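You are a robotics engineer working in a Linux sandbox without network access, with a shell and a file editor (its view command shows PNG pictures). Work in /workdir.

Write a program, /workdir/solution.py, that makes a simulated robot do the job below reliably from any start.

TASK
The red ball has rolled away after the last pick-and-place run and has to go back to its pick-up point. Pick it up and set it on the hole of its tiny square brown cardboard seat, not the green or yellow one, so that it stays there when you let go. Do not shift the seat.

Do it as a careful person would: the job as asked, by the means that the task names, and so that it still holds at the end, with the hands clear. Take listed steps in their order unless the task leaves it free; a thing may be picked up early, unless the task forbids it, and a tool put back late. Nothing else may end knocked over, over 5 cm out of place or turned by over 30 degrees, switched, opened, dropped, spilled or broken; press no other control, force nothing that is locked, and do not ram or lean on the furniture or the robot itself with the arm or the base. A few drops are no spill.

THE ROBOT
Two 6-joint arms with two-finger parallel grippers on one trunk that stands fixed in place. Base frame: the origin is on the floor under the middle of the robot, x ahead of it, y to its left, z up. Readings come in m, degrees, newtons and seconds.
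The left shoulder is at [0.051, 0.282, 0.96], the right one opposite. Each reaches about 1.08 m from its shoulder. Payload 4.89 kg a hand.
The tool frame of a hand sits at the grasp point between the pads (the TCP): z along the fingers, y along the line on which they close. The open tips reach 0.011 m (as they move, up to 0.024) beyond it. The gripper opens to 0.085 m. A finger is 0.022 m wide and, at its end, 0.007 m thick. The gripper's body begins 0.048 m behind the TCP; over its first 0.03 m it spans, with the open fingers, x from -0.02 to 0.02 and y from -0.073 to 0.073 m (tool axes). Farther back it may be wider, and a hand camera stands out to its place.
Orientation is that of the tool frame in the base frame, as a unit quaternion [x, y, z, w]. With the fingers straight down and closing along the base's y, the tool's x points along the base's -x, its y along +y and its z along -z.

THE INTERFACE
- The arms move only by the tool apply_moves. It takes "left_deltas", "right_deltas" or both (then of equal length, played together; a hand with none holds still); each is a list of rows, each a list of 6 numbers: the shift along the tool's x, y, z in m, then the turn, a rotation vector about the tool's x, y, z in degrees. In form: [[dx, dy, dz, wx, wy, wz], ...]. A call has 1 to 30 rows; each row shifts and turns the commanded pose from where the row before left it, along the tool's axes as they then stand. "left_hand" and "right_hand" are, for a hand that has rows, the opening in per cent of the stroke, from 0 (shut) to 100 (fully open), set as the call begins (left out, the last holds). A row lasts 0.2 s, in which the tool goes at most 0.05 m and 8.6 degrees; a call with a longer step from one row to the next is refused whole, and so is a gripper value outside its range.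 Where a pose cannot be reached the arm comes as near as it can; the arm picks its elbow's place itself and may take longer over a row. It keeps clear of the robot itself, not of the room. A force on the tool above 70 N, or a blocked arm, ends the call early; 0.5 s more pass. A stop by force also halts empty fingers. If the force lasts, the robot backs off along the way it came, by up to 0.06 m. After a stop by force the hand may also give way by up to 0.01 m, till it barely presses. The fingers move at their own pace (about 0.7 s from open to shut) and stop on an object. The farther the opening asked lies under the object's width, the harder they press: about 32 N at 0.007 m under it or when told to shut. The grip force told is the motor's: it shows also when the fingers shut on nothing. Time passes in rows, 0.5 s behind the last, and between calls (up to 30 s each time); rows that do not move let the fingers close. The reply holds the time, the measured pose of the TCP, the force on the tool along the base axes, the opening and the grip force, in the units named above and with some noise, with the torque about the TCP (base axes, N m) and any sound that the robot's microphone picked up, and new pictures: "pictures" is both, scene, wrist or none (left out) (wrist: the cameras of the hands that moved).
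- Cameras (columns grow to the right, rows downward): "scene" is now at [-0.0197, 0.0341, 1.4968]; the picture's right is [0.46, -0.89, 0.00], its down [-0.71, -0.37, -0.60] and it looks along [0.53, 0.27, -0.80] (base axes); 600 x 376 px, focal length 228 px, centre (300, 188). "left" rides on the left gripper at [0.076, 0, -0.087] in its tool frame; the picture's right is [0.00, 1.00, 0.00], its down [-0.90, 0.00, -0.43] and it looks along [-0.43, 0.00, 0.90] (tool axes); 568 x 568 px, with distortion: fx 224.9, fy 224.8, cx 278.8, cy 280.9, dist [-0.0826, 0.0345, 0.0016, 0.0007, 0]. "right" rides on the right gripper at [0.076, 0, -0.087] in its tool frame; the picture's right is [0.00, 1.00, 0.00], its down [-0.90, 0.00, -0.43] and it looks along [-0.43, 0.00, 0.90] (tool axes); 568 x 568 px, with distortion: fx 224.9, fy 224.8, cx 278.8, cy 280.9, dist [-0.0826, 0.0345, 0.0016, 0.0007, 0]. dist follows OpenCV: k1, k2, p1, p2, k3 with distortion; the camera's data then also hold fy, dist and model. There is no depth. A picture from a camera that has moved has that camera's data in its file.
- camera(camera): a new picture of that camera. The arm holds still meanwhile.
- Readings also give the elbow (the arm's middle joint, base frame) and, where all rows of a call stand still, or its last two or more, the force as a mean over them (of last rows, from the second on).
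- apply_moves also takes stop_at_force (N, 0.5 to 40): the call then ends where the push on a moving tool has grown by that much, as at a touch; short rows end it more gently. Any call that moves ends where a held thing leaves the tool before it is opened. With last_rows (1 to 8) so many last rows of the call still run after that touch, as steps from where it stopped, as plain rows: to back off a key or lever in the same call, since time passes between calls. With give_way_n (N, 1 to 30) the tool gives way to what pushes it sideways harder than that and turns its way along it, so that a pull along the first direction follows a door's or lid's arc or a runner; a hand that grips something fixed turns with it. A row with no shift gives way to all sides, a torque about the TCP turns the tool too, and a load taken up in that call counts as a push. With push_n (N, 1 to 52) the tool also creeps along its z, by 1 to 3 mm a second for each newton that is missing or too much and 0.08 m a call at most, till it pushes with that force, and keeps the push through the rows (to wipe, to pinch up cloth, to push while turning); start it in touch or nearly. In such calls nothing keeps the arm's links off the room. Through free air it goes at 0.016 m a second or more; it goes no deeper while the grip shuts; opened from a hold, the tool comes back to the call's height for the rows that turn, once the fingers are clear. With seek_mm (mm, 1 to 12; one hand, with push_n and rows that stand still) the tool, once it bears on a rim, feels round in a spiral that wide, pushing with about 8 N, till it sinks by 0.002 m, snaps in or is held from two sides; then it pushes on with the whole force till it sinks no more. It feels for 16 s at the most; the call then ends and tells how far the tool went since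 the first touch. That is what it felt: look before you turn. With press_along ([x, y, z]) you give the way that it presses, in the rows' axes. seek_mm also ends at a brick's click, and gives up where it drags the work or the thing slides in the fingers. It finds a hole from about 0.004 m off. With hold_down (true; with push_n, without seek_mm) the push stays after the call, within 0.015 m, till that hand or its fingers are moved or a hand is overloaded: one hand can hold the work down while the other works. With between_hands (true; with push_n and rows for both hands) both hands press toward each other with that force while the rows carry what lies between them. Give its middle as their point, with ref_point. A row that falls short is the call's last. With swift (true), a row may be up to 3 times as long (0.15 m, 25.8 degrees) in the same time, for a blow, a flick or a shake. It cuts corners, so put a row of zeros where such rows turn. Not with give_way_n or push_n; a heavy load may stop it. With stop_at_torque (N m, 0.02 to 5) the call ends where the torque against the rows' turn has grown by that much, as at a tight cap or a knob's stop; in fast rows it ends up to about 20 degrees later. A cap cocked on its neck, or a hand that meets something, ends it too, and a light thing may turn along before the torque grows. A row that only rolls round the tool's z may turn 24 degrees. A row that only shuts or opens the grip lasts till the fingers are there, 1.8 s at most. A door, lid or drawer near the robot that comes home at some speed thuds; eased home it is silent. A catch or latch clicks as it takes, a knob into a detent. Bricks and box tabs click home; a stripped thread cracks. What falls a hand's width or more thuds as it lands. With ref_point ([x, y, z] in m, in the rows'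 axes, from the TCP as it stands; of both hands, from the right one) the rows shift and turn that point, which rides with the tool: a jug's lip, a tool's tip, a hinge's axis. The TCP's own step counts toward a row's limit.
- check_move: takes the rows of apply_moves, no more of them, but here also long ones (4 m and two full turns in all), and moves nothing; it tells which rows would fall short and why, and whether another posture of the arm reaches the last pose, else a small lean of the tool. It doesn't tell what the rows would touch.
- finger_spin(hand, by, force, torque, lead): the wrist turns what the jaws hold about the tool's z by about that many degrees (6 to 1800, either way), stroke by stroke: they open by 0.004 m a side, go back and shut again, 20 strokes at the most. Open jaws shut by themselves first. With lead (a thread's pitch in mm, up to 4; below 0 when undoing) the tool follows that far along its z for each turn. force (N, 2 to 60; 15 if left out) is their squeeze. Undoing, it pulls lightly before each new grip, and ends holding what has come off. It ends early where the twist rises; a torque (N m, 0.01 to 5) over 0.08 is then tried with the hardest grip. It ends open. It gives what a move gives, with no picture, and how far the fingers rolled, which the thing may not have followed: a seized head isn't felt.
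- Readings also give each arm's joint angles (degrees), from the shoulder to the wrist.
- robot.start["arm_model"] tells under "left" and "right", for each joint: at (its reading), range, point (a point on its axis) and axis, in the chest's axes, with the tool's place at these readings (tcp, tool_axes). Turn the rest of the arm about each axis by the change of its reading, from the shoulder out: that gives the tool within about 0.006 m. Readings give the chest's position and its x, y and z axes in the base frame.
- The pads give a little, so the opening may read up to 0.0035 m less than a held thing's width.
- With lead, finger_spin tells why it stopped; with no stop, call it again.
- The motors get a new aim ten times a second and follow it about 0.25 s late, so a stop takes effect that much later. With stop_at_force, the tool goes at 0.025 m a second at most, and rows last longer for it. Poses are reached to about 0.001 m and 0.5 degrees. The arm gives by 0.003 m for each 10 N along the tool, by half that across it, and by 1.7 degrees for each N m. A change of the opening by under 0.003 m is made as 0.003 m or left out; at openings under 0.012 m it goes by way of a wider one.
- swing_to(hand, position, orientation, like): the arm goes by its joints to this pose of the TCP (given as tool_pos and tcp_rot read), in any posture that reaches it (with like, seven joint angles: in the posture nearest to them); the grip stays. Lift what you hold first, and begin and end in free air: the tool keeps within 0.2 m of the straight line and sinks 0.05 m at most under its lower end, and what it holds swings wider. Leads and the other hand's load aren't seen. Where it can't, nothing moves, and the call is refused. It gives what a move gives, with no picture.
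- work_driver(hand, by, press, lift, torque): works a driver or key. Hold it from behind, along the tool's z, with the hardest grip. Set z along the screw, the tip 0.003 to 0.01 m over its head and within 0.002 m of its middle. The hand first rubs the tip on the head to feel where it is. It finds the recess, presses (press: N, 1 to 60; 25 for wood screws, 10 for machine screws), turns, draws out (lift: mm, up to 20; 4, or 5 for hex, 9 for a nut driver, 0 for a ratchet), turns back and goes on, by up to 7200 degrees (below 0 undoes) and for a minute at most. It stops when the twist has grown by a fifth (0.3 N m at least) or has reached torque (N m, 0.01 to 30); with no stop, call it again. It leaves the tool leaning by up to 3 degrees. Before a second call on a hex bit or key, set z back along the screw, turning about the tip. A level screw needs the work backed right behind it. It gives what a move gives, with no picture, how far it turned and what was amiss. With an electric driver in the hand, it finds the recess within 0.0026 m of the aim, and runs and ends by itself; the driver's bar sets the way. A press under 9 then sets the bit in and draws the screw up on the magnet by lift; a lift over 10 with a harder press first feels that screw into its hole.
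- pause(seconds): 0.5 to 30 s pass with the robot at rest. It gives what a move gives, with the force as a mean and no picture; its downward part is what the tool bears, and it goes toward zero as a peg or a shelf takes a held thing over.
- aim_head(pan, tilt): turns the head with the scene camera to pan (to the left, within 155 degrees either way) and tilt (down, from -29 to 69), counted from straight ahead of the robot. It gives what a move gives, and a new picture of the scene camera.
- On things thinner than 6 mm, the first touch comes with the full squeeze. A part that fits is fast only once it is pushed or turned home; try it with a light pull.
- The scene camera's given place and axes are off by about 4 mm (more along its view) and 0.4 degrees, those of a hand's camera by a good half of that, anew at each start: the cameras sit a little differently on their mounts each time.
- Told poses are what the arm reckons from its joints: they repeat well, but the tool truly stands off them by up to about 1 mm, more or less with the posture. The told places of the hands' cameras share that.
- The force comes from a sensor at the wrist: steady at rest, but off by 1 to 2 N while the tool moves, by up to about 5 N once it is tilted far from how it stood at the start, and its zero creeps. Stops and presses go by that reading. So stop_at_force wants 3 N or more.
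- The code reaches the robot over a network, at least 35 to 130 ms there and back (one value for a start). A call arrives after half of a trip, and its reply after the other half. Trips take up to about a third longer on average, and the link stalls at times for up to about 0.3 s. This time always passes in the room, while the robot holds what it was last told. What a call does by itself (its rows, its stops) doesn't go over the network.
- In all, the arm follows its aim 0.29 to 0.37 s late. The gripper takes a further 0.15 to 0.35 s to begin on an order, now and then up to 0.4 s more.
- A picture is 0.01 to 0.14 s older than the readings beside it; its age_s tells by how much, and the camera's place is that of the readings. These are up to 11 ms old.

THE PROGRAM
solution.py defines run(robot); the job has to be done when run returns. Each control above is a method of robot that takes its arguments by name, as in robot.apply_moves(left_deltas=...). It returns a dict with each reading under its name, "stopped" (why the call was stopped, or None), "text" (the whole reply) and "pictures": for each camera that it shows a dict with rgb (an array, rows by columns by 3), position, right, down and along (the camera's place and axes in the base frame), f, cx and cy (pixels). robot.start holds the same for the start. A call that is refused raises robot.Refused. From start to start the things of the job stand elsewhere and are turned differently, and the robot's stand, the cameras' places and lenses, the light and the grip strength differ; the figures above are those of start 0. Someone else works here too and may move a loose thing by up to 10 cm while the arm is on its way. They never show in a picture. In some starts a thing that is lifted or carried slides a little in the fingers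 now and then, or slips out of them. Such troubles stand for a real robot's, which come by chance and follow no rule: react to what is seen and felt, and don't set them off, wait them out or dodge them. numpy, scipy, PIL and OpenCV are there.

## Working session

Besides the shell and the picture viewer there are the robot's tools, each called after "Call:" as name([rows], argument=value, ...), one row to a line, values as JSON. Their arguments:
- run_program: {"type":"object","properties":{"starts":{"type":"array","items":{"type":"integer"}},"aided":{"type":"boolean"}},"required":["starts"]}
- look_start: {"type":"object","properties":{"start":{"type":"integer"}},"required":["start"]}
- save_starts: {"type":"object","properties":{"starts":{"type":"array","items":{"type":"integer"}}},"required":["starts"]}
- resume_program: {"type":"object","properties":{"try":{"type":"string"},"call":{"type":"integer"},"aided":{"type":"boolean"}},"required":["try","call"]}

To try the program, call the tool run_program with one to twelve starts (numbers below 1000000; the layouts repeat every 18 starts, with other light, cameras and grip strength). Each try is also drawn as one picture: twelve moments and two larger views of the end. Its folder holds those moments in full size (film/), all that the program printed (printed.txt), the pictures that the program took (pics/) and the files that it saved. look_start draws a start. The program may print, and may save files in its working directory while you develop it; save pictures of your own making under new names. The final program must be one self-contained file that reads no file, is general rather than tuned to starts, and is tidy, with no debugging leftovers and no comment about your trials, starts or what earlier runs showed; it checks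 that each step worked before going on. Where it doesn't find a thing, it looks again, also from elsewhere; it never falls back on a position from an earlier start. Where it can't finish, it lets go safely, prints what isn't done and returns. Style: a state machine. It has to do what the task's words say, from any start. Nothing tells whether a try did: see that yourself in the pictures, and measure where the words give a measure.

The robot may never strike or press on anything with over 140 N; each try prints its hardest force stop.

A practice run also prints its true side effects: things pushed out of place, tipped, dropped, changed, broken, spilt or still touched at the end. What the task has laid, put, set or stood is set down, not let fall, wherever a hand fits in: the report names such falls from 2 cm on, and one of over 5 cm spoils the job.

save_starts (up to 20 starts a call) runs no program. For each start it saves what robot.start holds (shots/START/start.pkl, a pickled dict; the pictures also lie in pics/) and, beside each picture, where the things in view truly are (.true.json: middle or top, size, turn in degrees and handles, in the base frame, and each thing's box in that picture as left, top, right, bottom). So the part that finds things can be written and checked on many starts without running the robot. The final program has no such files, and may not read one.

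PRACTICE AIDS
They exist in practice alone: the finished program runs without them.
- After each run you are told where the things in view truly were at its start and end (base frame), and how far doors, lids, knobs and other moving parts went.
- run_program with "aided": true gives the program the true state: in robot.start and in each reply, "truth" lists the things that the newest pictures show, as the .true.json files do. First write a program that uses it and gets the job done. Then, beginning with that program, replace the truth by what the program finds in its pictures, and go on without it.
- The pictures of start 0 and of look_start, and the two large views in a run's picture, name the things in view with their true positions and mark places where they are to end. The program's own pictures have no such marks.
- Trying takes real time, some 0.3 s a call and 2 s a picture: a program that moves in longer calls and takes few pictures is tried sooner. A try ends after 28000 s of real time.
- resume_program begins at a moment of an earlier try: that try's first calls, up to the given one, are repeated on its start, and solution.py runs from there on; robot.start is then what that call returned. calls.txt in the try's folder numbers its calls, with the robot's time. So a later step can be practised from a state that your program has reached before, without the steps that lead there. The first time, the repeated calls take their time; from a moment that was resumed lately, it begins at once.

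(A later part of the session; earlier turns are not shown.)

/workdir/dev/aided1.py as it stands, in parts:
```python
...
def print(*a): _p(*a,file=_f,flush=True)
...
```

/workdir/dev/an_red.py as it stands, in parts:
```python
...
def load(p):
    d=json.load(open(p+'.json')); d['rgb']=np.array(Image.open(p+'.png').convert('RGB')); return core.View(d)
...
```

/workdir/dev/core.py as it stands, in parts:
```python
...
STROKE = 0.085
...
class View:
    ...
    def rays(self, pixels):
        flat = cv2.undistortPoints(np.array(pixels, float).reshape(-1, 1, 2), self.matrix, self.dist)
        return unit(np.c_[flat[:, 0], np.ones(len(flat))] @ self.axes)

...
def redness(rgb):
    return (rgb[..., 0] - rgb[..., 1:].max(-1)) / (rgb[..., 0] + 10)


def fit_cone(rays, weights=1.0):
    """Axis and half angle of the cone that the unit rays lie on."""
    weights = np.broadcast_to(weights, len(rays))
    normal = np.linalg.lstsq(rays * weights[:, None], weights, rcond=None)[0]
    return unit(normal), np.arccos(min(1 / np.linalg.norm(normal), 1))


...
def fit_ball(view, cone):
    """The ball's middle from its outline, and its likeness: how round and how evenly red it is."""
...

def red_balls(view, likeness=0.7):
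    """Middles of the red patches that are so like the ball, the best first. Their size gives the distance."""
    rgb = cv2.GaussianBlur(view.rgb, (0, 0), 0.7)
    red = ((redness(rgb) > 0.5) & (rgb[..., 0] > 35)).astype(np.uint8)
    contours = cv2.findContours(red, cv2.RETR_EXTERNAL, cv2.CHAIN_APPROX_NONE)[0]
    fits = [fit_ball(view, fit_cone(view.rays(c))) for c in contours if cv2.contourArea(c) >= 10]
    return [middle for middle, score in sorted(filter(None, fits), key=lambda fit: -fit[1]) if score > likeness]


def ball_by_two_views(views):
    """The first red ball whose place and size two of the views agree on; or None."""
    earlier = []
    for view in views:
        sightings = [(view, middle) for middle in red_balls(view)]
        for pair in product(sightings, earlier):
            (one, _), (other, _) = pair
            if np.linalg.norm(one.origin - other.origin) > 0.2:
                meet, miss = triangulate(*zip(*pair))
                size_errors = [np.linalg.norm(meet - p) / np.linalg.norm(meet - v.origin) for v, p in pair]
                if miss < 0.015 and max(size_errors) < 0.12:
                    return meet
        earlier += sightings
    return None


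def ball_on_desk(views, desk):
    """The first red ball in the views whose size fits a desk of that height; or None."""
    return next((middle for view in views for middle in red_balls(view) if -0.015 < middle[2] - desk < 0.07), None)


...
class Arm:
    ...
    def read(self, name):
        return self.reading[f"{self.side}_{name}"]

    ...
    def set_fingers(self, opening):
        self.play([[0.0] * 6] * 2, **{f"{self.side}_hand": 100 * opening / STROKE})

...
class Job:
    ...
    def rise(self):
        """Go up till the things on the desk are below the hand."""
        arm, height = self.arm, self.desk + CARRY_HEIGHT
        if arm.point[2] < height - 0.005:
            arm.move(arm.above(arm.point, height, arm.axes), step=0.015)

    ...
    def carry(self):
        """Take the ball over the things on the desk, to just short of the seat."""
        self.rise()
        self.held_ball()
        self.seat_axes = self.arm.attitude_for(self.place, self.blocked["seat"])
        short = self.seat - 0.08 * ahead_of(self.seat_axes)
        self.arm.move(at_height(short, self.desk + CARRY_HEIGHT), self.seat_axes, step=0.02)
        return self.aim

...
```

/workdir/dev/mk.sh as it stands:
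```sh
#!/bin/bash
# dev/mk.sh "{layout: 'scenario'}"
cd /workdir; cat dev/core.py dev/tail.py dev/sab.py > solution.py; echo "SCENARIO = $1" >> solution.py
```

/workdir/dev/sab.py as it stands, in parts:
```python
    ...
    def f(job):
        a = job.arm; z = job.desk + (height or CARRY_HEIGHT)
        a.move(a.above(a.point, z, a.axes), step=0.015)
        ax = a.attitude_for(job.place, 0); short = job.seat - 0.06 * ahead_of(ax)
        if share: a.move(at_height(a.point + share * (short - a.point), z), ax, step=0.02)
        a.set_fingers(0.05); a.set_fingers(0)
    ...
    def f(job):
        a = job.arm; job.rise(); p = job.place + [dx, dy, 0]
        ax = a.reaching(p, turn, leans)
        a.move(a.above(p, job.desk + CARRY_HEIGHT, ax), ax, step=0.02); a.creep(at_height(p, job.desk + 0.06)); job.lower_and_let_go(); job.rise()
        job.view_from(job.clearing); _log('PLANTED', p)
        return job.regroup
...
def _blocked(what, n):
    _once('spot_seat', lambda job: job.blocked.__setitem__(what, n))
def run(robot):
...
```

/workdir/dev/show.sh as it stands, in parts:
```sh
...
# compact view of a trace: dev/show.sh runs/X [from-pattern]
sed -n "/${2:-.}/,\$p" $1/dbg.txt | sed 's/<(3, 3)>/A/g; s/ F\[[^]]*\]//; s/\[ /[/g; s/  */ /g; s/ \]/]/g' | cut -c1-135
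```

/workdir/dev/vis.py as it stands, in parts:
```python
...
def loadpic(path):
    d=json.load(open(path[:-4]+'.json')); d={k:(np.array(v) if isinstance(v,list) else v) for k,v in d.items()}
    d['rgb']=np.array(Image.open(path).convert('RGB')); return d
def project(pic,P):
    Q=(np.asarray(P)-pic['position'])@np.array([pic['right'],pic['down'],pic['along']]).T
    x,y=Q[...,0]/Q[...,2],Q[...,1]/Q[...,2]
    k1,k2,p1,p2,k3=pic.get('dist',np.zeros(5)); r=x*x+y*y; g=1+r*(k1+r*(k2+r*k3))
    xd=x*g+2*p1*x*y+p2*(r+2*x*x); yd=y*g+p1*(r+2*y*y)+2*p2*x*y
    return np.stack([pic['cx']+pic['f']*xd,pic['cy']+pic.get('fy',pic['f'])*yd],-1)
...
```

View /workdir/runs/012_start204/film.png

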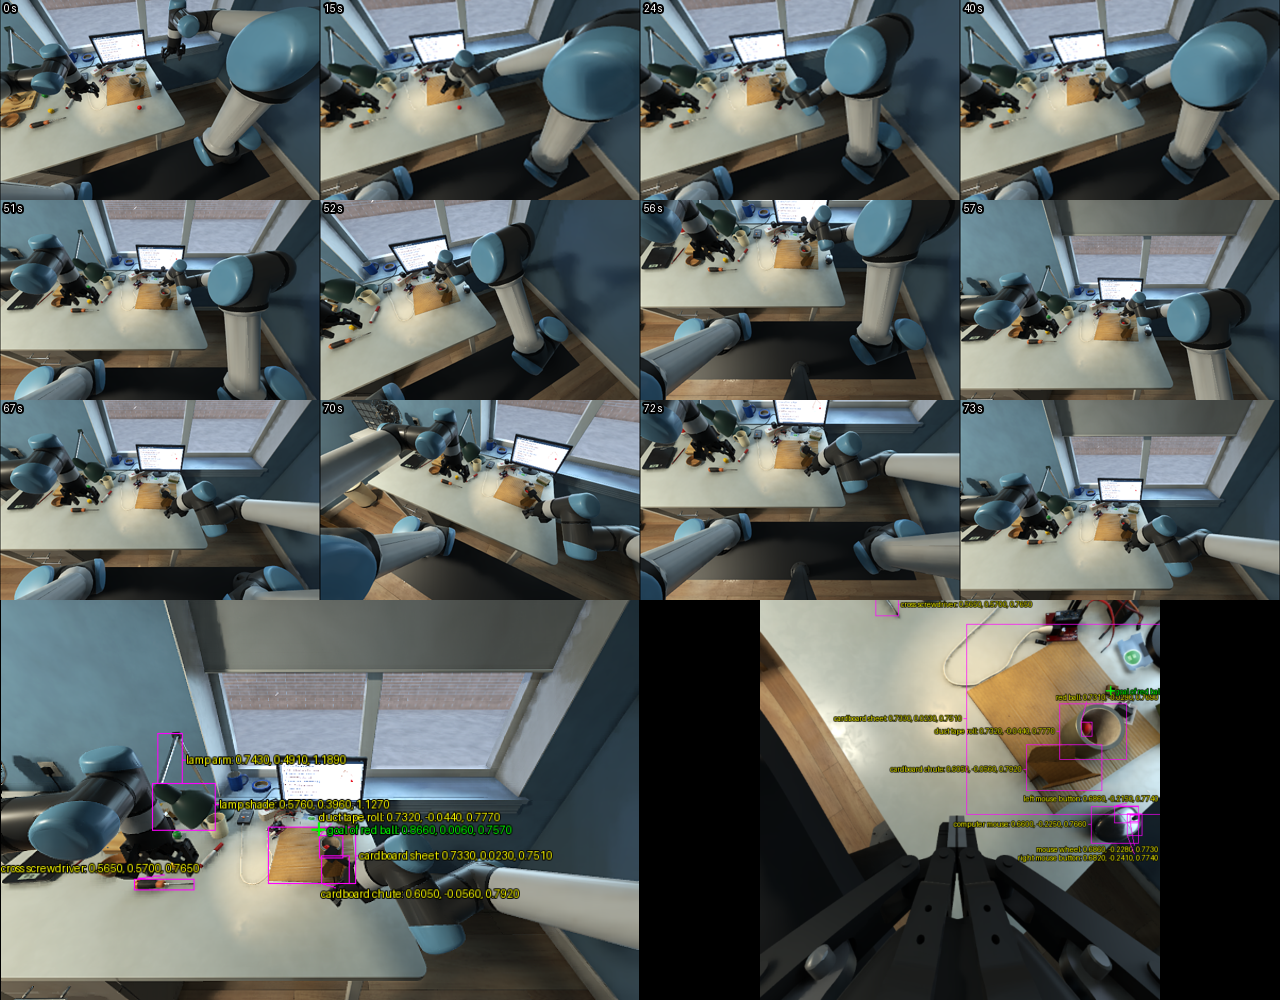

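```bash
cd /workdir && cat > /tmp/e.py <<'E'
import sys,json,glob,pickle; sys.path.insert(0,'dev')
import numpy as np, core, cv2
from an_red import load
import vis
ims=[]
for p in sorted(glob.glob('runs/012_start204/pics/*right.png'))[-5:]:
    v=load(p[:-4]); B=np.array([0.731,-0.029,0.769])
    rgb = cv2.GaussianBlur(v.rgb, (0, 0), 0.7)
    red = ((core.redness(rgb) > 0.5) & (rgb[..., 0] > 35)).astype(np.uint8)
    cs = cv2.findContours(red, cv2.RETR_EXTERNAL, cv2.CHAIN_APPROX_NONE)[0]
    fits = [core.fit_ball(v, core.fit_cone(v.rays(c))) for c in cs if cv2.contourArea(c) >= 10]
    print(p[-14:],v.origin.round(3),[(f[0].round(3),round(f[1],2)) for f in fits if f and np.linalg.norm(f[0]-B)<0.1])
    c=vis.project(vis.loadpic(p),B).astype(int)
    im=cv2.copyMakeBorder(v.rgb.astype(np.uint8),40,40,40,40,cv2.BORDER_CONSTANT)[c[1]:c[1]+80,c[0]:c[0]+80]
    if im.shape[:2]==(80,80): ims.append(cv2.resize(im,(256,256),interpolation=cv2.INTER_CUBIC))
cv2.imwrite('/tmp/v.png',np.hstack(ims)[...,::-1])
E
python /tmp/e.py
```

```text
/032_right.png [ 0.74  -0.022  1.004] []
/040_right.png [0.758 0.003 1.085] []
/042_right.png [ 0.628 -0.008  1.085] [(array([ 0.727, -0.026,  0.783]), np.float64(0.59))]
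/045_right.png [ 0.496 -0.017  1.085] []
/047_right.png [ 0.403 -0.024  1.084] []
```

View /tmp/v.png

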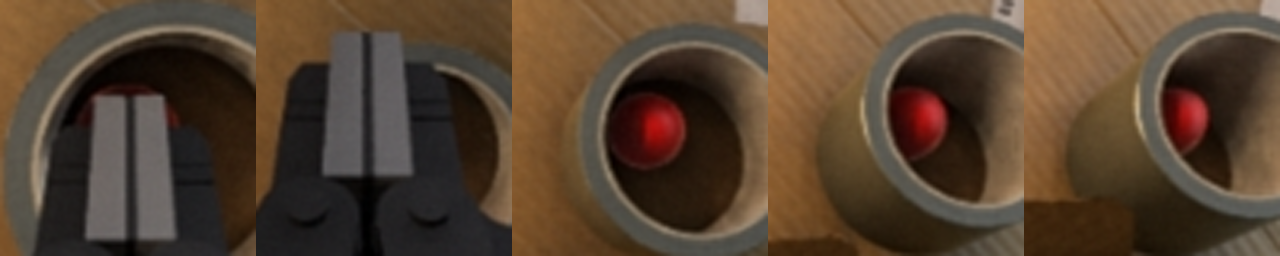

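```bash
cd /workdir && cat > /tmp/f.py <<'E'
exec(open('/tmp/b.py').read().split("def sheet")[0])
n=[x for x in c if x['d']>0.16 and 0.725<x['m'][2]<0.83 and 0.3<x['s']<0.7]
print([(round(float(x['s']),2),round(float(x['m'][2]),3),round(float(x['red']),2)) for x in n])
E
python /tmp/f.py; python - <<'E'
s=open('/workdir/dev/core.py').read()
def rep(a,b):
    global s
    assert s.count(a)==1,(s.count(a),a)
    s=s.replace(a,b)
rep("def red_balls(view, likeness=0.7):","def red_balls(view, likeness):")
rep("for middle in red_balls(view)]","for middle in red_balls(view, likeness=0.7)]")
rep('''    return next((middle for view in views for middle in red_balls(view) if -0.015 < middle[2] - desk < 0.07), None)
''','''    for view in views:
        for middle in red_balls(view, likeness=0.55):
            if -0.01 < middle[2] - desk < 0.07:
                return middle
    return None
''')
rep('''            self.rise()
        self.robot.pause(seconds=2)
''','''            self.rise()
        self.arm.set_fingers(STROKE)
        self.robot.pause(seconds=2)
''')
open('/workdir/dev/core.py','w').write(s)
E
dev/mk.sh "{11:'_plant(-0.315,-0.062)', 6:'_plant(-0.20,0.03)', 7:'_blind(\"spot_seat\")', 2:'_blind(\"carry\")'}"
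```

```text
[(0.31, 0.772, 0.62), (0.31, 0.812, 0.73), (0.31, 0.731, 0.73), (0.33, 0.78, 0.69), (0.33, 0.78, 0.69), (0.35, 0.77, 0.61), (0.35, 0.771, 0.67), (0.38, 0.734, 0.56), (0.38, 0.734, 0.56), (0.42, 0.771, 0.73), (0.43, 0.77, 0.74), (0.53, 0.773, 0.79), (0.53, 0.773, 0.79), (0.53, 0.773, 0.79), (0.53, 0.773, 0.79), (0.54, 0.773, 0.79), (0.57, 0.764, 0.79), (0.66, 0.765, 0.8)]
```

Call:
run_program(starts=[209,204,205,200], aided=true)

```text
start 209: the program ran to its end; ended at 124 s after 67 calls; force stops 0; side effects: none; picture: runs/013_start209/film.png
truly, at the start (base frame, m): red ball middle [0.527, -0.002, 0.766], turned -20.0 degrees; brown ball seat top [0.916, 0.006, 0.757], turned -48.0 degrees; lamp shade middle [0.626, 0.396, 1.127], turned to -0.0 degrees (shut 0.0, open -35.0); right mouse button middle [0.732, -0.241, 0.774], slid to -0.0 (shut 0.0, open 0.001); mouse wheel middle [0.736, -0.228, 0.773], turned to 0.0 degrees (shut 0.0, open 360.0); left mouse button middle [0.736, -0.215, 0.774], slid to -0.0 (shut 0.0, open 0.001); computer mouse middle [0.71, -0.225, 0.766], turned -98.0 degrees; white power cable middle [0.76, 0.279, 0.753]; cardboard chute middle [0.655, -0.056, 0.792], turned -90.0 degrees; duct tape roll middle [0.782, -0.044, 0.777], turned -90.0 degrees; marker pen middle [0.76, 0.45, 0.759], turned -20.0 degrees; monitor power button middle [1.015, -0.16, 0.834], slid to -0.0 (shut 0.0, open 0.002); beige computer lid middle [0.976, -0.135, 0.781], turned -112.0 degrees; green mini computer middle [0.976, -0.135, 0.763], turned -112.0 degrees; three-pin coupler middle [0.864, 0.21, 0.751], turned -50.0 degrees; lamp arm middle [0.793, 0.491, 1.189], turned to -0.0 degrees (shut 0.0,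 open 30.0)
truly, at the end (base frame, m): red ball middle [0.918, 0.009, 0.773], turned -36.0 degrees; brown ball seat top [0.918, 0.009, 0.757], turned -48.0 degrees; duct tape roll middle [0.784, -0.04, 0.777], turned -90.0 degrees; cardboard chute middle [0.659, -0.045, 0.792], turned -84.0 degrees; cardboard sheet middle [0.785, 0.027, 0.751], turned -93.0 degrees; binder clip jaw middle [0.906, -0.042, 0.761], turned to -0.0 degrees (shut 0.0, open 28.0); white card middle [0.899, -0.039, 0.753], turned -144.0 degrees; binder clip middle [0.906, -0.043, 0.76], turned -70.0 degrees; lamp shade middle [0.626, 0.396, 1.127], turned to -0.0 degrees (shut 0.0, open -35.0); brown ball seat middle [0.918, 0.009, 0.755], turned -48.0 degrees; upper clip handle middle [0.935, -0.032, 0.759], turned to -0.0 degrees (shut 0.0, open 145.0); lower clip handle middle [0.935, -0.032, 0.754], turned to 0.1 degrees (shut 0.0, open 176.0); monitor screen middle [1.039, -0.006, 0.95], turned to -0.0 degrees (shut 0.0, open 16.0); left mouse button middle [0.736, -0.215, 0.774], slid to -0.0 (shut 0.0, open 0.001); mouse wheel middle [0.736, -0.228, 0.773], turned to 0.0 degrees (shut 0.0, open 360.0); brown jumper wire middle [0.969, 0.161, 0.809]
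truly, parts that move: lamp shade turns from 0 (shut) to -35 (open) degrees: -0 at the start, -0 to -0 on the way, -0 at the end; right mouse button slides from 0 (shut) to 1 (open) mm: -0 at the start, -0 to -0 on the way, -0 at the end; mouse wheel turns from 0 (shut) to 360 (open) degrees: 0 at the start, 0 to 0 on the way, 0 at the end; left mouse button slides from 0 (shut) to 1 (open) mm: -0 at the start, -0 to -0 on the way, -0 at the end; monitor power button slides from 0 (shut) to 2 (open) mm: -0 at the start, -0 to -0 on the way, -0 at the end; lamp arm turns from 0 (shut) to 30 (open) degrees: -0 at the start, -0 to -0 on the way, -0 at the end; binder clip jaw turns from 0 (shut) to 28 (open) degrees: -0 at the start, -0 to -0 on the way, -0 at the end; upper clip handle turns from 0 (shut) to 145 (open) degrees: 0 at the start, 0 to 0 on the way, -0 at the end
Done: the red ball rests on the hole of its seat.

start 204: the program ran to its end; ended at 129 s after 69 calls; force stops 0; side effects: none; picture: runs/013_start204/film.png
truly, at the start (base frame, m): red ball middle [0.49, -0.028, 0.766], turned -101.0 degrees; brown ball seat top [0.866, 0.006, 0.757], turned -48.0 degrees; lamp shade middle [0.576, 0.396, 1.127], turned to -0.0 degrees (shut 0.0, open -35.0); right mouse button middle [0.682, -0.241, 0.774], slid to -0.0 (shut 0.0, open 0.001); white power cable middle [0.71, 0.279, 0.753]; mouse wheel middle [0.686, -0.228, 0.773], turned to 0.0 degrees (shut 0.0, open 360.0); computer mouse middle [0.66, -0.225, 0.766], turned -98.0 degrees; left mouse button middle [0.686, -0.215, 0.774], slid to -0.0 (shut 0.0, open 0.001); cardboard chute middle [0.605, -0.056, 0.792], turned -90.0 degrees; marker pen middle [0.71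, 0.45, 0.759], turned -20.0 degrees; three-pin coupler middle [0.814, 0.21, 0.751], turned -50.0 degrees; cardboard sheet middle [0.733, 0.023, 0.751], turned -92.0 degrees; three-pin plug middle [0.822, 0.201, 0.751], turned 40.0 degrees; white power plug middle [0.834, 0.214, 0.763], turned -125.0 degrees; duct tape roll middle [0.732, -0.044, 0.777], turned -90.0 degrees; cross screwdriver middle [0.565, 0.57, 0.765], turned -87.0 degrees
truly, at the end (base frame, m): red ball middle [0.866, 0.006, 0.773], turned -116.0 degrees; brown ball seat top [0.866, 0.006, 0.757], turned -48.0 degrees; duct tape roll middle [0.732, -0.044, 0.777], turned -90.0 degrees; cardboard chute middle [0.605, -0.056, 0.792], turned -90.0 degrees; lamp shade middle [0.576, 0.396, 1.127], turned to -0.0 degrees (shut 0.0, open -35.0); cardboard sheet middle [0.733, 0.023, 0.751], turned -92.0 degrees; binder clip jaw middle [0.855, -0.046, 0.761], turned to -0.0 degrees (shut 0.0, open 28.0); binder clip middle [0.854, -0.046, 0.76], turned -70.0 degrees; white card middle [0.847, -0.043, 0.753], turned -144.0 degrees; brown ball seat middle [0.866, 0.006, 0.755], turned -48.0 degrees; upper clip handle middle [0.883, -0.036, 0.759], turned to -0.0 degrees (shut 0.0, open 145.0); lower clip handle middle [0.883, -0.035, 0.754], turned to 0.1 degrees (shut 0.0, open 176.0); monitor screen middle [0.989, -0.006, 0.95], turned to -0.0 degrees (shut 0.0, open 16.0); left mouse button middle [0.686, -0.215, 0.774], slid to -0.0 (shut 0.0, open 0.001); mouse wheel middle [0.686, -0.228, 0.773], turned to 0.0 degrees (shut 0.0, open 360.0); computer mouse middle [0.66, -0.225, 0.766], turned -98.0 degrees
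truly, parts that move: lamp shade turns from 0 (shut) to -35 (open) degrees: -0 at the start, -0 to -0 on the way, -0 at the end; right mouse button slides from 0 (shut) to 1 (open) mm: -0 at the start, -0 to -0 on the way, -0 at the end; mouse wheel turns from 0 (shut) to 360 (open) degrees: 0 at the start, 0 to 0 on the way, 0 at the end; left mouse button slides from 0 (shut) to 1 (open) mm: -0 at the start, -0 to -0 on the way, -0 at the end; lamp arm turns from 0 (shut) to 30 (open) degrees: -0 at the start, -0 to -0 on the way, -0 at the end; binder clip jaw turns from 0 (shut) to 28 (open) degrees: -0 at the start, -0 to -0 on the way, -0 at the end; upper clip handle turns from 0 (shut) to 145 (open) degrees: 0 at the start, 0 to 0 on the way, -0 at the end; lower clip handle turns from 0 (shut) to 176 (open) degrees: 0 at the start, 0 to 0.1 on the way, 0.1 at the end
Done: the red ball rests on the hole of its seat.

start 205: the program ran to its end; ended at 21 s after 20 calls; force stops 0; side effects: none; picture: runs/013_start205/film.png
truly, at the start (base frame, m): red ball middle [0.667, 0.044, 0.766], turned 32.0 degrees; brown ball seat top [1.016, 0.056, 0.757], turned -48.0 degrees; computer mouse middle [0.81, -0.175, 0.766], turned -98.0 degrees; right mouse button middle [0.832, -0.191, 0.774], slid to -0.0 (shut 0.0, open 0.001); mouse wheel middle [0.836, -0.178, 0.773], turned to 0.0 degrees (shut 0.0, open 360.0); left mouse button middle [0.836, -0.165, 0.774], slid to -0.0 (shut 0.0, open 0.001); cardboard chute middle [0.755, -0.006, 0.792], turned -90.0 degrees; lamp shade middle [0.726, 0.446, 1.127], turned to -0.0 degrees (shut 0.0, open -35.0); duct tape roll middle [0.882, 0.006, 0.777], turned -90.0 degrees; cardboard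 sheet middle [0.883, 0.072, 0.751], turned -92.0 degrees
truly, at the end (base frame, m): red ball middle [0.667, 0.044, 0.766], turned 32.0 degrees; brown ball seat top [1.016, 0.056, 0.757], turned -48.0 degrees; cardboard chute middle [0.755, -0.006, 0.792], turned -90.0 degrees; cardboard sheet middle [0.883, 0.072, 0.751], turned -92.0 degrees; white power cable middle [0.86, 0.329, 0.753]; duct tape roll middle [0.882, 0.006, 0.777], turned -90.0 degrees; lamp shade middle [0.726, 0.446, 1.127], turned to -0.0 degrees (shut 0.0, open -35.0); three-pin coupler middle [0.964, 0.26, 0.751], turned -50.0 degrees; three-pin plug middle [0.972, 0.251, 0.751], turned 40.0 degrees; white power plug middle [0.984, 0.264, 0.763], turned -125.0 degrees; controller board middle [1.027, 0.255, 0.768], turned -35.0 degrees; brown ball seat middle [1.016, 0.056, 0.755], turned -48.0 degrees; brown jumper wire middle [1.068, 0.21, 0.809]; red jumper wire middle [1.068, 0.213, 0.809]; white card middle [0.997, 0.007, 0.753], turned -144.0 degrees; binder clip jaw middle [1.005, 0.004, 0.761], turned to -0.0 degrees (shut 0.0, open 28.0)
truly, parts that move: right mouse button slides from 0 (shut) to 1 (open) mm: -0 at the start, -0 to -0 on the way, -0 at the end; mouse wheel turns from 0 (shut) to 360 (open) degrees: 0 at the start, 0 to 0 on the way, 0 at the end; left mouse button slides from 0 (shut) to 1 (open) mm: -0 at the start, -0 to -0 on the way, -0 at the end; lamp shade turns from 0 (shut) to -35 (open) degrees: -0 at the start, -0 to -0 on the way, -0 at the end; binder clip jaw turns from 0 (shut) to 28 (open) degrees: -0 at the start, -0 to -0 on the way, -0 at the end; upper clip handle turns from 0 (shut) to 145 (open) degrees: 0 at the start, 0 to 0 on the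 way, 0 at the end; lower clip handle turns from 0 (shut) to 176 (open) degrees: 0 at the start, 0 to 0 on the way, 0 at the end; monitor screen turns from 0 (shut) to 16 (open) degrees: -0 at the start, -0 to -0 on the way, -0 at the end
Not done: the red ball is not on its seat; the brown seat is nowhere to be seen.

start 200: the program ran to its end; ended at 96 s after 53 calls; force stops 0; side effects: none; picture: runs/013_start200/film.png
truly, at the start (base frame, m): red ball middle [0.669, 0.049, 0.766], turned -149.0 degrees; brown ball seat top [1.016, 0.056, 0.757], turned -48.0 degrees; lamp shade middle [0.726, 0.446, 1.127], turned to -0.0 degrees (shut 0.0, open -35.0); computer mouse middle [0.81, -0.175, 0.766], turned -98.0 degrees; right mouse button middle [0.832, -0.191, 0.774], slid to -0.0 (shut 0.0, open 0.001); mouse wheel middle [0.836, -0.178, 0.773], turned to 0.0 degrees (shut 0.0, open 360.0); left mouse button middle [0.836, -0.165, 0.774], slid to -0.0 (shut 0.0, open 0.001); cardboard chute middle [0.755, -0.006, 0.792], turned -90.0 degrees; white power cable middle [0.86, 0.329, 0.753]; marker pen middle [0.86, 0.5, 0.759], turned -20.0 degrees; cross screwdriver middle [0.715, 0.62, 0.765], turned -87.0 degrees; duct tape roll middle [0.882, 0.006, 0.777], turned -90.0 degrees
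truly, at the end (base frame, m): red ball middle [0.665, 0.057, 0.766], turned -149.0 degrees; brown ball seat top [1.016, 0.056, 0.757], turned -48.0 degrees; cardboard chute middle [0.755, -0.006, 0.792], turned -90.0 degrees; duct tape roll middle [0.882, 0.006, 0.777], turned -90.0 degrees; cardboard sheet middle [0.883, 0.072, 0.751], turned -92.0 degrees; computer mouse middle [0.81, -0.175, 0.766], turned -98.0 degrees; left mouse button middle [0.836, -0.165, 0.774], slid to -0.0 (shut 0.0, open 0.001); mouse wheel middle [0.836, -0.178, 0.773], turned to 0.0 degrees (shut 0.0, open 360.0); right mouse button middle [0.832, -0.191, 0.774], slid to -0.0 (shut 0.0, open 0.001); white card middle [0.997, 0.007, 0.753], turned -144.0 degrees; white power cable middle [0.86, 0.329, 0.753]; binder clip middle [1.004, 0.004, 0.76], turned -70.0 degrees; binder clip jaw middle [1.005, 0.004, 0.761], turned to -0.0 degrees (shut 0.0, open 28.0); brown ball seat middle [1.016, 0.056, 0.755], turned -48.0 degrees; three-pin coupler middle [0.964, 0.26, 0.751], turned -50.0 degrees; three-pin plug middle [0.972, 0.251, 0.751], turned 40.0 degrees
truly, parts that move: lamp shade turns from 0 (shut) to -35 (open) degrees: -0 at the start, -0 to -0 on the way, -0 at the end; right mouse button slides from 0 (shut) to 1 (open) mm: -0 at the start, -0 to -0 on the way, -0 at the end; mouse wheel turns from 0 (shut) to 360 (open) degrees: 0 at the start, 0 to 0 on the way, 0 at the end; left mouse button slides from 0 (shut) to 1 (open) mm: -0 at the start, -0 to -0 on the way, -0 at the end; binder clip jaw turns from 0 (shut) to 28 (open) degrees: -0 at the start, -0 to -0 on the way, -0 at the end; upper clip handle turns from 0 (shut) to 145 (open) degrees: 0 at the start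, 0 to 0 on the way, 0 at the end; lower clip handle turns from 0 (shut) to 176 (open) degrees: 0 at the start, 0 to 0 on the way, 0 at the end; monitor screen turns from 0 (shut) to 16 (open) degrees: -0 at the start, -0 to -0 on the way, -0 at the end
Not done: the red ball is not on its seat; the brown seat is nowhere to be seen.
```

```bash
cd /workdir && sed -n '/SABOT/,/grasp  -> carry/p' runs/013_start209/dbg.txt | sed 's/<(3, 3)>/A/g; s/\[ /[/g; s/  */ /g; s/ \]/]/g' | cut -c1-140; python - <<'E'
import json
for n in ('scene','left','right'):
  for t in json.load(open(f'shots/11/pics/000_{n}.true.json'))['things']:
    if t['name'] in('cardboard chute','cardboard sheet'): print(t)
E
ls runs/013_start209/pics | grep png | tr '\n' ' '
```

```text
SABOTAGE at carry
 travel [0.5262 -0.0063 0.8698] None 0.0150 -> True r at [0.526 -0.0062 0.8697] F[-0.3, -0.3, -2.1] j159.7 w0.0328 t38.3 
 travel [0.5982 -0.0588 0.8698] A 0.0200 -> True r at [0.5984 -0.0589 0.8697] F[-0.4, 0.1, -1.7] j160.5 w0.0328 t40.1 
 travel [0.5982 -0.0588 0.8098] None 0.0050 -> True r at [0.5985 -0.0591 0.8098] F[-0.9, -0.4, -1.0] j160.5 w0.0328 t43.2 
 travel [0.5985 -0.0591 0.7898] None 0.0050 -> False r at [0.5986 -0.0597 0.7997] F[-0.5, -0.5, -1.6] j160.6 w0.0328 t44.7 STOP 
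 travel [0.5986 -0.0597 0.7298] None 0.0008 -> False r at [0.5981 -0.0589 0.767] F[-0.3, -0.4, -1.0] j160.7 w0.0328 t55.1 STOP 
 set_fingers 0.0440 -> None r at [0.598 -0.059 0.767] F[-0.6, -0.1, -1.3] j160.7 w0.044 t56.6 
 travel [0.598 -0.059 0.802] None 0.0070 -> True r at [0.598 -0.0594 0.8017] F[-0.3, -0.1, -1.9] j160.7 w0.044 t58.5 
 let_go -> None 
 lower_and_let_go -> None 
 travel [0.598 -0.0594 0.8698] None 0.0150 -> True r at [0.598 -0.0593 0.8695] F[0.1, -0.3, -1.6] j160.7 w0.044 t60.2 
 travel [0.5293 -0.0001 0.9498] A 0.0300 -> True r at [0.5295 -0.001 0.9502] F[-0.4, -1.1, -2.0] j159.6 w0.044 t61.9 
PLANTED [0.5982 -0.0588 0.7715]
 set_fingers 0.0850 -> None r at [0.5296 -0.0008 0.9502] F[0.0, -0.7, -1.4] j159.7 w0.0852 t63.8 
 regroup -> spot_ball 
 ball_on_desk 0.7498 -> [0.6015 -0.0596 0.7629] 
 spot_ball -> choose_hand 
 choose_hand -> approach_ball 
 set_fingers 0.0560 -> None r at [0.5296 -0.0008 0.9502] F[0.0, -1.1, -1.7] j159.7 w0.0564 t68.7 
 travel [0.6015 -0.0596 0.8698] A 0.0050 -> True r at [0.6015 -0.0594 0.8706] F[0.4, -0.4, -1.8] j160.5 w0.0564 t74.5 
 ball_near [0.6015 -0.0596 0.7629] 0.2000 -> [0.6 -0.0597 0.7634] 
 approach_ball -> grasp 
 travel [0.6 -0.0597 0.8084] A 0.0050 -> True r at [0.5994 -0.0597 0.8085] F[-0.3, -0.6, -1.6] j160.5 w0.0564 t78.1 
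 ball_near [0.6 -0.0597 0.7634] 0.0060 -> [0.6 -0.0602 0.7637] 
 travel [0.6 -0.0602 0.7757] A 0.0050 -> True r at [0.6007 -0.0603 0.7755] F[-0.5, 0.0, -1.7] j160.5 w0.0564 t80.4 
 ball_near [0.6 -0.0602 0.7637] 0.0060 -> [0.5999 -0.0602 0.7635] 
 travel [0.5999 -0.0602 0.7335] A 0.0008 -> False r at [0.6005 -0.0604 0.7591] F[0.1, -1.5, -1.5] j160.5 w0.0564 t86.0 STOP 
 travel [0.5999 -0.0602 0.7667] A 0.0040 -> True r at [0.5993 -0.0604 0.7667] F[0.1, -0.3, -1.6] j160.5 w0.0564 t87.1 
 ball_near [0.5999 -0.0602 0.7635] 0.0050 -> [0.6 -0.0604 0.7634] 
 set_fingers 0 -> None r at [0.5994 -0.0605 0.7665] F[-0.5, -0.1, -1.7] j160.8 w0.0328 t88.8 
 grasp -> carry 
{'name': 'cardboard chute', 'centre': [0.655, -0.056, 0.792], 'size': [0.105, 0.088, 0.078], 'yaw': -90.0, 'tilt': 0, 'foot_top_z': [0.753, 0.831], 'box': [295, 142, 322, 169]}
{'name': 'cardboard sheet', 'centre': [0.783, 0.023, 0.751], 'size': [0.337, 0.306, 0.003], 'yaw': -92.0, 'tilt': 0, 'foot_top_z': [0.75, 0.753], 'box': [244, 118, 330, 169]}
{'name': 'cardboard chute', 'centre': [0.655, -0.056, 0.792], 'size': [0.105, 0.088, 0.078], 'yaw': -90.0, 'tilt': 0, 'foot_top_z': [0.753, 0.831], 'box': [83, 289, 152, 352]}
{'name': 'cardboard sheet', 'centre': [0.783, 0.023, 0.751], 'size': [0.337, 0.306, 0.003], 'yaw': -92.0, 'tilt': 0, 'foot_top_z': [0.75, 0.753], 'box': [87, 288, 281, 411]}
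{'name': 'cardboard chute', 'centre': [0.655, -0.056, 0.792], 'size': [0.105, 0.088, 0.078], 'yaw': -90.0, 'tilt': 0, 'foot_top_z': [0.753, 0.831], 'box': [450, 125, 586, 219]}
{'name': 'cardboard sheet', 'centre': [0.783, 0.023, 0.751], 'size': [0.337, 0.306, 0.003], 'yaw': -92.0, 'tilt': 0, 'foot_top_z': [0.75, 0.753], 'box': [382, 145, 584, 347]}
000_left.png 000_right.png 000_scene.png 001_right.png 002_left.png 003_scene.png 008_right.png 010_right.png 015_right.png 017_right.png 020_right.png 024_right.png 041_right.png 044_right.png 049_right.png 051_right.png 054_right.png 058_right.png 061_right.png 066_right.png 068_right.png 071_right.png 073_right.png 076_right.png 079_right.png 083_right.png 085_right.png 086_right.png 
```

```bash
cd /workdir && sed -i "s/^    _once('spot_seat', lambda job: job.blocked.__setitem__(what, n))/    _once('approach_ball' if what == 'ball' else 'carry', lambda job: job.blocked.__setitem__(what, n))/" dev/sab.py && dev/mk.sh "{0:'_blocked(\"ball\",1); _blocked(\"seat\",1)', 5:'_blocked(\"ball\",2); _blocked(\"seat\",1)', 7:'_blocked(\"ball\",1); _blocked(\"seat\",2)', 10:'_blocked(\"ball\",6); _blocked(\"seat\",2)'}"
```

```text
(no output)
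```

Call:
run_program(starts=[0,203,205,208], aided=true)

```text
start 0: the program ran to its end; ended at 72 s after 42 calls; force stops 0; side effects: none; picture: runs/014_start0/film.png
truly, at the start (base frame, m): red ball middle [0.577, -0.007, 0.766], turned -15.0 degrees; brown ball seat top [0.916, 0.056, 0.757], turned -48.0 degrees; lamp shade middle [0.626, 0.446, 1.127], turned to -0.0 degrees (shut 0.0, open -35.0); right mouse button middle [0.732, -0.191, 0.774], slid to -0.0 (shut 0.0, open 0.001); mouse wheel middle [0.736, -0.178, 0.773], turned to 0.0 degrees (shut 0.0, open 360.0); left mouse button middle [0.736, -0.165, 0.774], slid to -0.0 (shut 0.0, open 0.001); computer mouse middle [0.71, -0.175, 0.766], turned -98.0 degrees; cardboard chute middle [0.655, -0.006, 0.792], turned -90.0 degrees; white power cable middle [0.76, 0.329, 0.753]; duct tape roll middle [0.782, 0.006, 0.777], turned -90.0 degrees; lamp arm middle [0.793, 0.541, 1.189], turned to -0.0 degrees (shut 0.0, open 30.0); beige computer lid middle [0.976, -0.085, 0.781], turned -112.0 degrees; green mini computer middle [0.976, -0.085, 0.763], turned -112.0 degrees; binder clip middle [0.904, 0.004, 0.76], turned -70.0 degrees; binder clip jaw middle [0.905, 0.004, 0.761], turned to -0.0 degrees (shut 0.0, open 28.0); cardboard sheet middle [0.783, 0.073, 0.751], turned -92.0 degrees
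truly, at the end (base frame, m): red ball middle [0.916, 0.055, 0.773], turned -137.0 degrees; brown ball seat top [0.916, 0.055, 0.757], turned -48.0 degrees; duct tape roll middle [0.782, 0.006, 0.777], turned -90.0 degrees; cardboard chute middle [0.655, -0.006, 0.792], turned -90.0 degrees; cardboard sheet middle [0.783, 0.072, 0.751], turned -92.0 degrees; binder clip jaw middle [0.905, 0.004, 0.761], turned to -0.0 degrees (shut 0.0, open 28.0); binder clip middle [0.904, 0.004, 0.76], turned -70.0 degrees; white card middle [0.897, 0.007, 0.753], turned -144.0 degrees; brown ball seat middle [0.916, 0.055, 0.755], turned -48.0 degrees; upper clip handle middle [0.933, 0.014, 0.759], turned to -0.0 degrees (shut 0.0, open 145.0); lower clip handle middle [0.933, 0.014, 0.754], turned to 0.0 degrees (shut 0.0, open 176.0); left mouse button middle [0.736, -0.165, 0.774], slid to -0.0 (shut 0.0, open 0.001); lamp shade middle [0.626, 0.446, 1.127], turned to -0.0 degrees (shut 0.0, open -35.0); monitor screen middle [1.04, 0.044, 0.95], turned to -0.0 degrees (shut 0.0, open 16.0); mouse wheel middle [0.736, -0.178, 0.773], turned to 0.0 degrees (shut 0.0, open 360.0); computer mouse middle [0.71, -0.175, 0.766], turned -98.0 degrees
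truly, parts that move: lamp shade turns from 0 (shut) to -35 (open) degrees: -0 at the start, -0 to -0 on the way, -0 at the end; right mouse button slides from 0 (shut) to 1 (open) mm: -0 at the start, -0 to -0 on the way, -0 at the end; mouse wheel turns from 0 (shut) to 360 (open) degrees: 0 at the start, 0 to 0 on the way, 0 at the end; left mouse button slides from 0 (shut) to 1 (open) mm: -0 at the start, -0 to -0 on the way, -0 at the end; lamp arm turns from 0 (shut) to 30 (open) degrees: -0 at the start, -0 to -0 on the way, -0 at the end; binder clip jaw turns from 0 (shut) to 28 (open) degrees: -0 at the start, -0 to -0 on the way, -0 at the end; upper clip handle turns from 0 (shut) to 145 (open) degrees: 0 at the start, 0 to 0 on the way, -0 at the end; lower clip handle turns from 0 (shut) to 176 (open) degrees: 0 at the start, 0 to 0 on the way, 0 at the end
Done: the red ball rests on the hole of its seat.

start 203: the program ran to its end; ended at 60 s after 40 calls; force stops 0; side effects: none; picture: runs/014_start203/film.png
truly, at the start (base frame, m): red ball middle [0.476, 0.045, 0.766], turned -143.0 degrees; brown ball seat top [0.866, 0.006, 0.757], turned -48.0 degrees; lamp shade middle [0.576, 0.396, 1.127], turned to -0.0 degrees (shut 0.0, open -35.0); computer mouse middle [0.66, -0.225, 0.766], turned -98.0 degrees; right mouse button middle [0.682, -0.241, 0.774], slid to -0.0 (shut 0.0, open 0.001); mouse wheel middle [0.686, -0.228, 0.773], turned to 0.0 degrees (shut 0.0, open 360.0); left mouse button middle [0.686, -0.215, 0.774], slid to -0.0 (shut 0.0, open 0.001); cardboard chute middle [0.605, -0.056, 0.792], turned -90.0 degrees; duct tape roll middle [0.732, -0.044, 0.777], turned -90.0 degrees; lamp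 arm middle [0.743, 0.491, 1.189], turned to -0.0 degrees (shut 0.0, open 30.0); white power cable middle [0.71, 0.279, 0.753]; cardboard sheet middle [0.733, 0.023, 0.751], turned -92.0 degrees; marker pen middle [0.71, 0.45, 0.759], turned -20.0 degrees; three-pin coupler middle [0.814, 0.21, 0.751], turned -50.0 degrees; white power plug middle [0.834, 0.214, 0.763], turned -125.0 degrees; three-pin plug middle [0.822, 0.201, 0.751], turned 40.0 degrees
truly, at the end (base frame, m): red ball middle [0.475, 0.045, 0.766], turned -143.0 degrees; cardboard chute middle [0.605, -0.056, 0.792], turned -90.0 degrees; lamp shade middle [0.576, 0.396, 1.127], turned to -0.0 degrees (shut 0.0, open -35.0); cardboard sheet middle [0.733, 0.023, 0.751], turned -92.0 degrees; duct tape roll middle [0.732, -0.044, 0.777], turned -90.0 degrees; computer mouse middle [0.66, -0.225, 0.766], turned -98.0 degrees; left mouse button middle [0.686, -0.215, 0.774], slid to -0.0 (shut 0.0, open 0.001); white power cable middle [0.71, 0.279, 0.753]; mouse wheel middle [0.686, -0.228, 0.773], turned to 0.0 degrees (shut 0.0, open 360.0); right mouse button middle [0.682, -0.241, 0.774], slid to -0.0 (shut 0.0, open 0.001); three-pin coupler middle [0.814, 0.21, 0.751], turned -50.0 degrees; white card middle [0.847, -0.043, 0.753], turned -144.0 degrees; binder clip middle [0.854, -0.046, 0.76], turned -70.0 degrees; binder clip jaw middle [0.855, -0.046, 0.761], turned to -0.0 degrees (shut 0.0, open 28.0); lamp arm middle [0.743, 0.491, 1.189], turned to -0.0 degrees (shut 0.0, open 30.0); brown ball seat middle [0.866, 0.006, 0.755], turned -48.0 degrees
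truly, parts that move: lamp shade turns from 0 (shut) to -35 (open) degrees: -0 at the start, -0 to -0 on the way, -0 at the end; right mouse button slides from 0 (shut) to 1 (open) mm: -0 at the start, -0 to -0 on the way, -0 at the end; mouse wheel turns from 0 (shut) to 360 (open) degrees: 0 at the start, 0 to 0 on the way, 0 at the end; left mouse button slides from 0 (shut) to 1 (open) mm: -0 at the start, -0 to -0 on the way, -0 at the end; lamp arm turns from 0 (shut) to 30 (open) degrees: -0 at the start, -0 to -0 on the way, -0 at the end; binder clip jaw turns from 0 (shut) to 28 (open) degrees: -0 at the start, -0 to -0 on the way, -0 at the end
carry broke off: the pose is out of reach
carry broke off: the pose is out of reach
carry broke off: the pose is out of reach
carry broke off: the pose is out of reach
carry broke off: the pose is out of reach
carry broke off: the pose is out of reach
carry broke off: the pose is out of reach
carry broke off: the pose is out of reach
carry broke off: the pose is out of reach
carry broke off: the pose is out of reach
carry broke off: the pose is out of reach
carry broke off: the pose is out of reach
Not done: the red ball is not on its seat; the step carry was tried 12 times in vain.

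start 205: the program ran to its end; ended at 94 s after 47 calls; force stops 0; side effects: none; picture: runs/014_start205/film.png
truly, at the start (base frame, m): red ball middle [0.667, 0.044, 0.766], turned 32.0 degrees; brown ball seat top [1.016, 0.056, 0.757], turned -48.0 degrees; computer mouse middle [0.81, -0.175, 0.766], turned -98.0 degrees; right mouse button middle [0.832, -0.191, 0.774], slid to -0.0 (shut 0.0, open 0.001); mouse wheel middle [0.836, -0.178, 0.773], turned to 0.0 degrees (shut 0.0, open 360.0); left mouse button middle [0.836, -0.165, 0.774], slid to -0.0 (shut 0.0, open 0.001); cardboard chute middle [0.755, -0.006, 0.792], turned -90.0 degrees; lamp shade middle [0.726, 0.446, 1.127], turned to -0.0 degrees (shut 0.0, open -35.0); duct tape roll middle [0.882, 0.006, 0.777], turned -90.0 degrees; cardboard sheet middle [0.883, 0.072, 0.751], turned -92.0 degrees
truly, at the end (base frame, m): red ball middle [1.016, 0.056, 0.773], turned -138.0 degrees; brown ball seat top [1.016, 0.056, 0.757], turned -48.0 degrees; duct tape roll middle [0.882, 0.006, 0.777], turned -90.0 degrees; cardboard chute middle [0.755, -0.006, 0.792], turned -90.0 degrees; cardboard sheet middle [0.883, 0.072, 0.751], turned -92.0 degrees; binder clip jaw middle [1.005, 0.004, 0.761], turned to -0.0 degrees (shut 0.0, open 28.0); white card middle [0.997, 0.007, 0.753], turned -144.0 degrees; binder clip middle [1.004, 0.004, 0.76], turned -70.0 degrees; brown ball seat middle [1.016, 0.056, 0.755], turned -48.0 degrees; upper clip handle middle [1.033, 0.014, 0.759], turned to -0.0 degrees (shut 0.0, open 145.0); lower clip handle middle [1.033, 0.014, 0.754], turned to 0.0 degrees (shut 0.0, open 176.0); monitor screen middle [1.14, 0.044, 0.95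], turned to -0.0 degrees (shut 0.0, open 16.0); left mouse button middle [0.836, -0.165, 0.774], slid to -0.0 (shut 0.0, open 0.001); mouse wheel middle [0.836, -0.178, 0.773], turned to 0.0 degrees (shut 0.0, open 360.0); brown jumper wire middle [1.068, 0.21, 0.809]; red jumper wire middle [1.066, 0.185, 0.783]
truly, parts that move: right mouse button slides from 0 (shut) to 1 (open) mm: -0 at the start, -0 to -0 on the way, -0 at the end; mouse wheel turns from 0 (shut) to 360 (open) degrees: 0 at the start, 0 to 0 on the way, 0 at the end; left mouse button slides from 0 (shut) to 1 (open) mm: -0 at the start, -0 to -0 on the way, -0 at the end; lamp shade turns from 0 (shut) to -35 (open) degrees: -0 at the start, -0 to -0 on the way, -0 at the end; binder clip jaw turns from 0 (shut) to 28 (open) degrees: -0 at the start, -0 to -0 on the way, -0 at the end; upper clip handle turns from 0 (shut) to 145 (open) degrees: 0 at the start, 0 to 0 on the way, -0 at the end; lower clip handle turns from 0 (shut) to 176 (open) degrees: 0 at the start, 0 to 0 on the way, 0 at the end; monitor screen turns from 0 (shut) to 16 (open) degrees: -0 at the start, -0 to -0 on the way, -0 at the end
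Done: the red ball rests on the hole of its seat.

start 208: the program ran to its end; ended at 87 s after 45 calls; force stops 0; side effects: none; picture: runs/014_start208/film.png
truly, at the start (base frame, m): red ball middle [0.565, -0.131, 0.766], turned -166.0 degrees; brown ball seat top [0.966, -0.044, 0.757], turned -48.0 degrees; lamp shade middle [0.676, 0.346, 1.127], turned to -0.0 degrees (shut 0.0, open -35.0); right mouse button middle [0.782, -0.291, 0.774], slid to -0.0 (shut 0.0, open 0.001); computer mouse middle [0.76, -0.275, 0.766], turned -98.0 degrees; mouse wheel middle [0.786, -0.278, 0.773], turned to 0.0 degrees (shut 0.0, open 360.0); left mouse button middle [0.786, -0.265, 0.774], slid to -0.0 (shut 0.0, open 0.001); white power cable middle [0.81, 0.229, 0.753]; cardboard chute middle [0.705, -0.106, 0.792], turned -90.0 degrees; cardboard sheet middle [0.833, -0.027, 0.751], turned -92.0 degrees; lamp arm middle [0.843, 0.441, 1.189], turned to -0.0 degrees (shut 0.0, open 30.0); duct tape roll middle [0.832, -0.094, 0.777], turned -90.0 degrees; marker pen middle [0.81, 0.4, 0.759], turned -20.0 degrees; three-pin plug middle [0.922, 0.152, 0.751], turned 40.0 degrees; white power plug middle [0.934, 0.164, 0.763], turned -125.0 degrees
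truly, at the end (base frame, m): red ball middle [0.966, -0.044, 0.773], turned -173.0 degrees; brown ball seat top [0.966, -0.044, 0.757], turned -48.0 degrees; duct tape roll middle [0.832, -0.094, 0.777], turned -90.0 degrees; cardboard chute middle [0.705, -0.106, 0.792], turned -90.0 degrees; cardboard sheet middle [0.833, -0.027, 0.751], turned -92.0 degrees; binder clip jaw middle [0.955, -0.096, 0.761], turned to -0.0 degrees (shut 0.0, open 28.0); binder clip middle [0.954, -0.096, 0.76], turned -70.0 degrees; white card middle [0.947, -0.093, 0.753], turned -144.0 degrees; brown ball seat middle [0.966, -0.044, 0.755], turned -48.0 degrees; upper clip handle middle [0.983, -0.085, 0.759], turned to -0.0 degrees (shut 0.0, open 145.0); left mouse button middle [0.786, -0.265, 0.774], slid to -0.0 (shut 0.0, open 0.001); lower clip handle middle [0.983, -0.085, 0.754], turned to 0.0 degrees (shut 0.0, open 176.0); mouse wheel middle [0.786, -0.278, 0.773], turned to 0.0 degrees (shut 0.0, open 360.0); monitor screen middle [1.089, -0.056, 0.95], turned to -0.0 degrees (shut 0.0, open 16.0); computer mouse middle [0.76, -0.275, 0.766], turned -98.0 degrees; right mouse button middle [0.782, -0.291, 0.774], slid to -0.0 (shut 0.0, open 0.001)
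truly, parts that move: lamp shade turns from 0 (shut) to -35 (open) degrees: -0 at the start, -0 to -0 on the way, -0 at the end; right mouse button slides from 0 (shut) to 1 (open) mm: -0 at the start, -0 to -0 on the way, -0 at the end; mouse wheel turns from 0 (shut) to 360 (open) degrees: 0 at the start, 0 to 0 on the way, 0 at the end; left mouse button slides from 0 (shut) to 1 (open) mm: -0 at the start, -0 to -0 on the way, -0 at the end; lamp arm turns from 0 (shut) to 30 (open) degrees: -0 at the start, -0 to -0 on the way, -0 at the end; binder clip jaw turns from 0 (shut) to 28 (open) degrees: -0 at the start, -0 to -0 on the way, -0 at the end; upper clip handle turns from 0 (shut) to 145 (open) degrees: 0 at the start, 0 to 0 on the way, -0 at the end; lower clip handle turns from 0 (shut) to 176 (open) degrees: 0 at the start, 0 to 0 on the way, 0 at the end
Done: the red ball rests on the hole of its seat.
```

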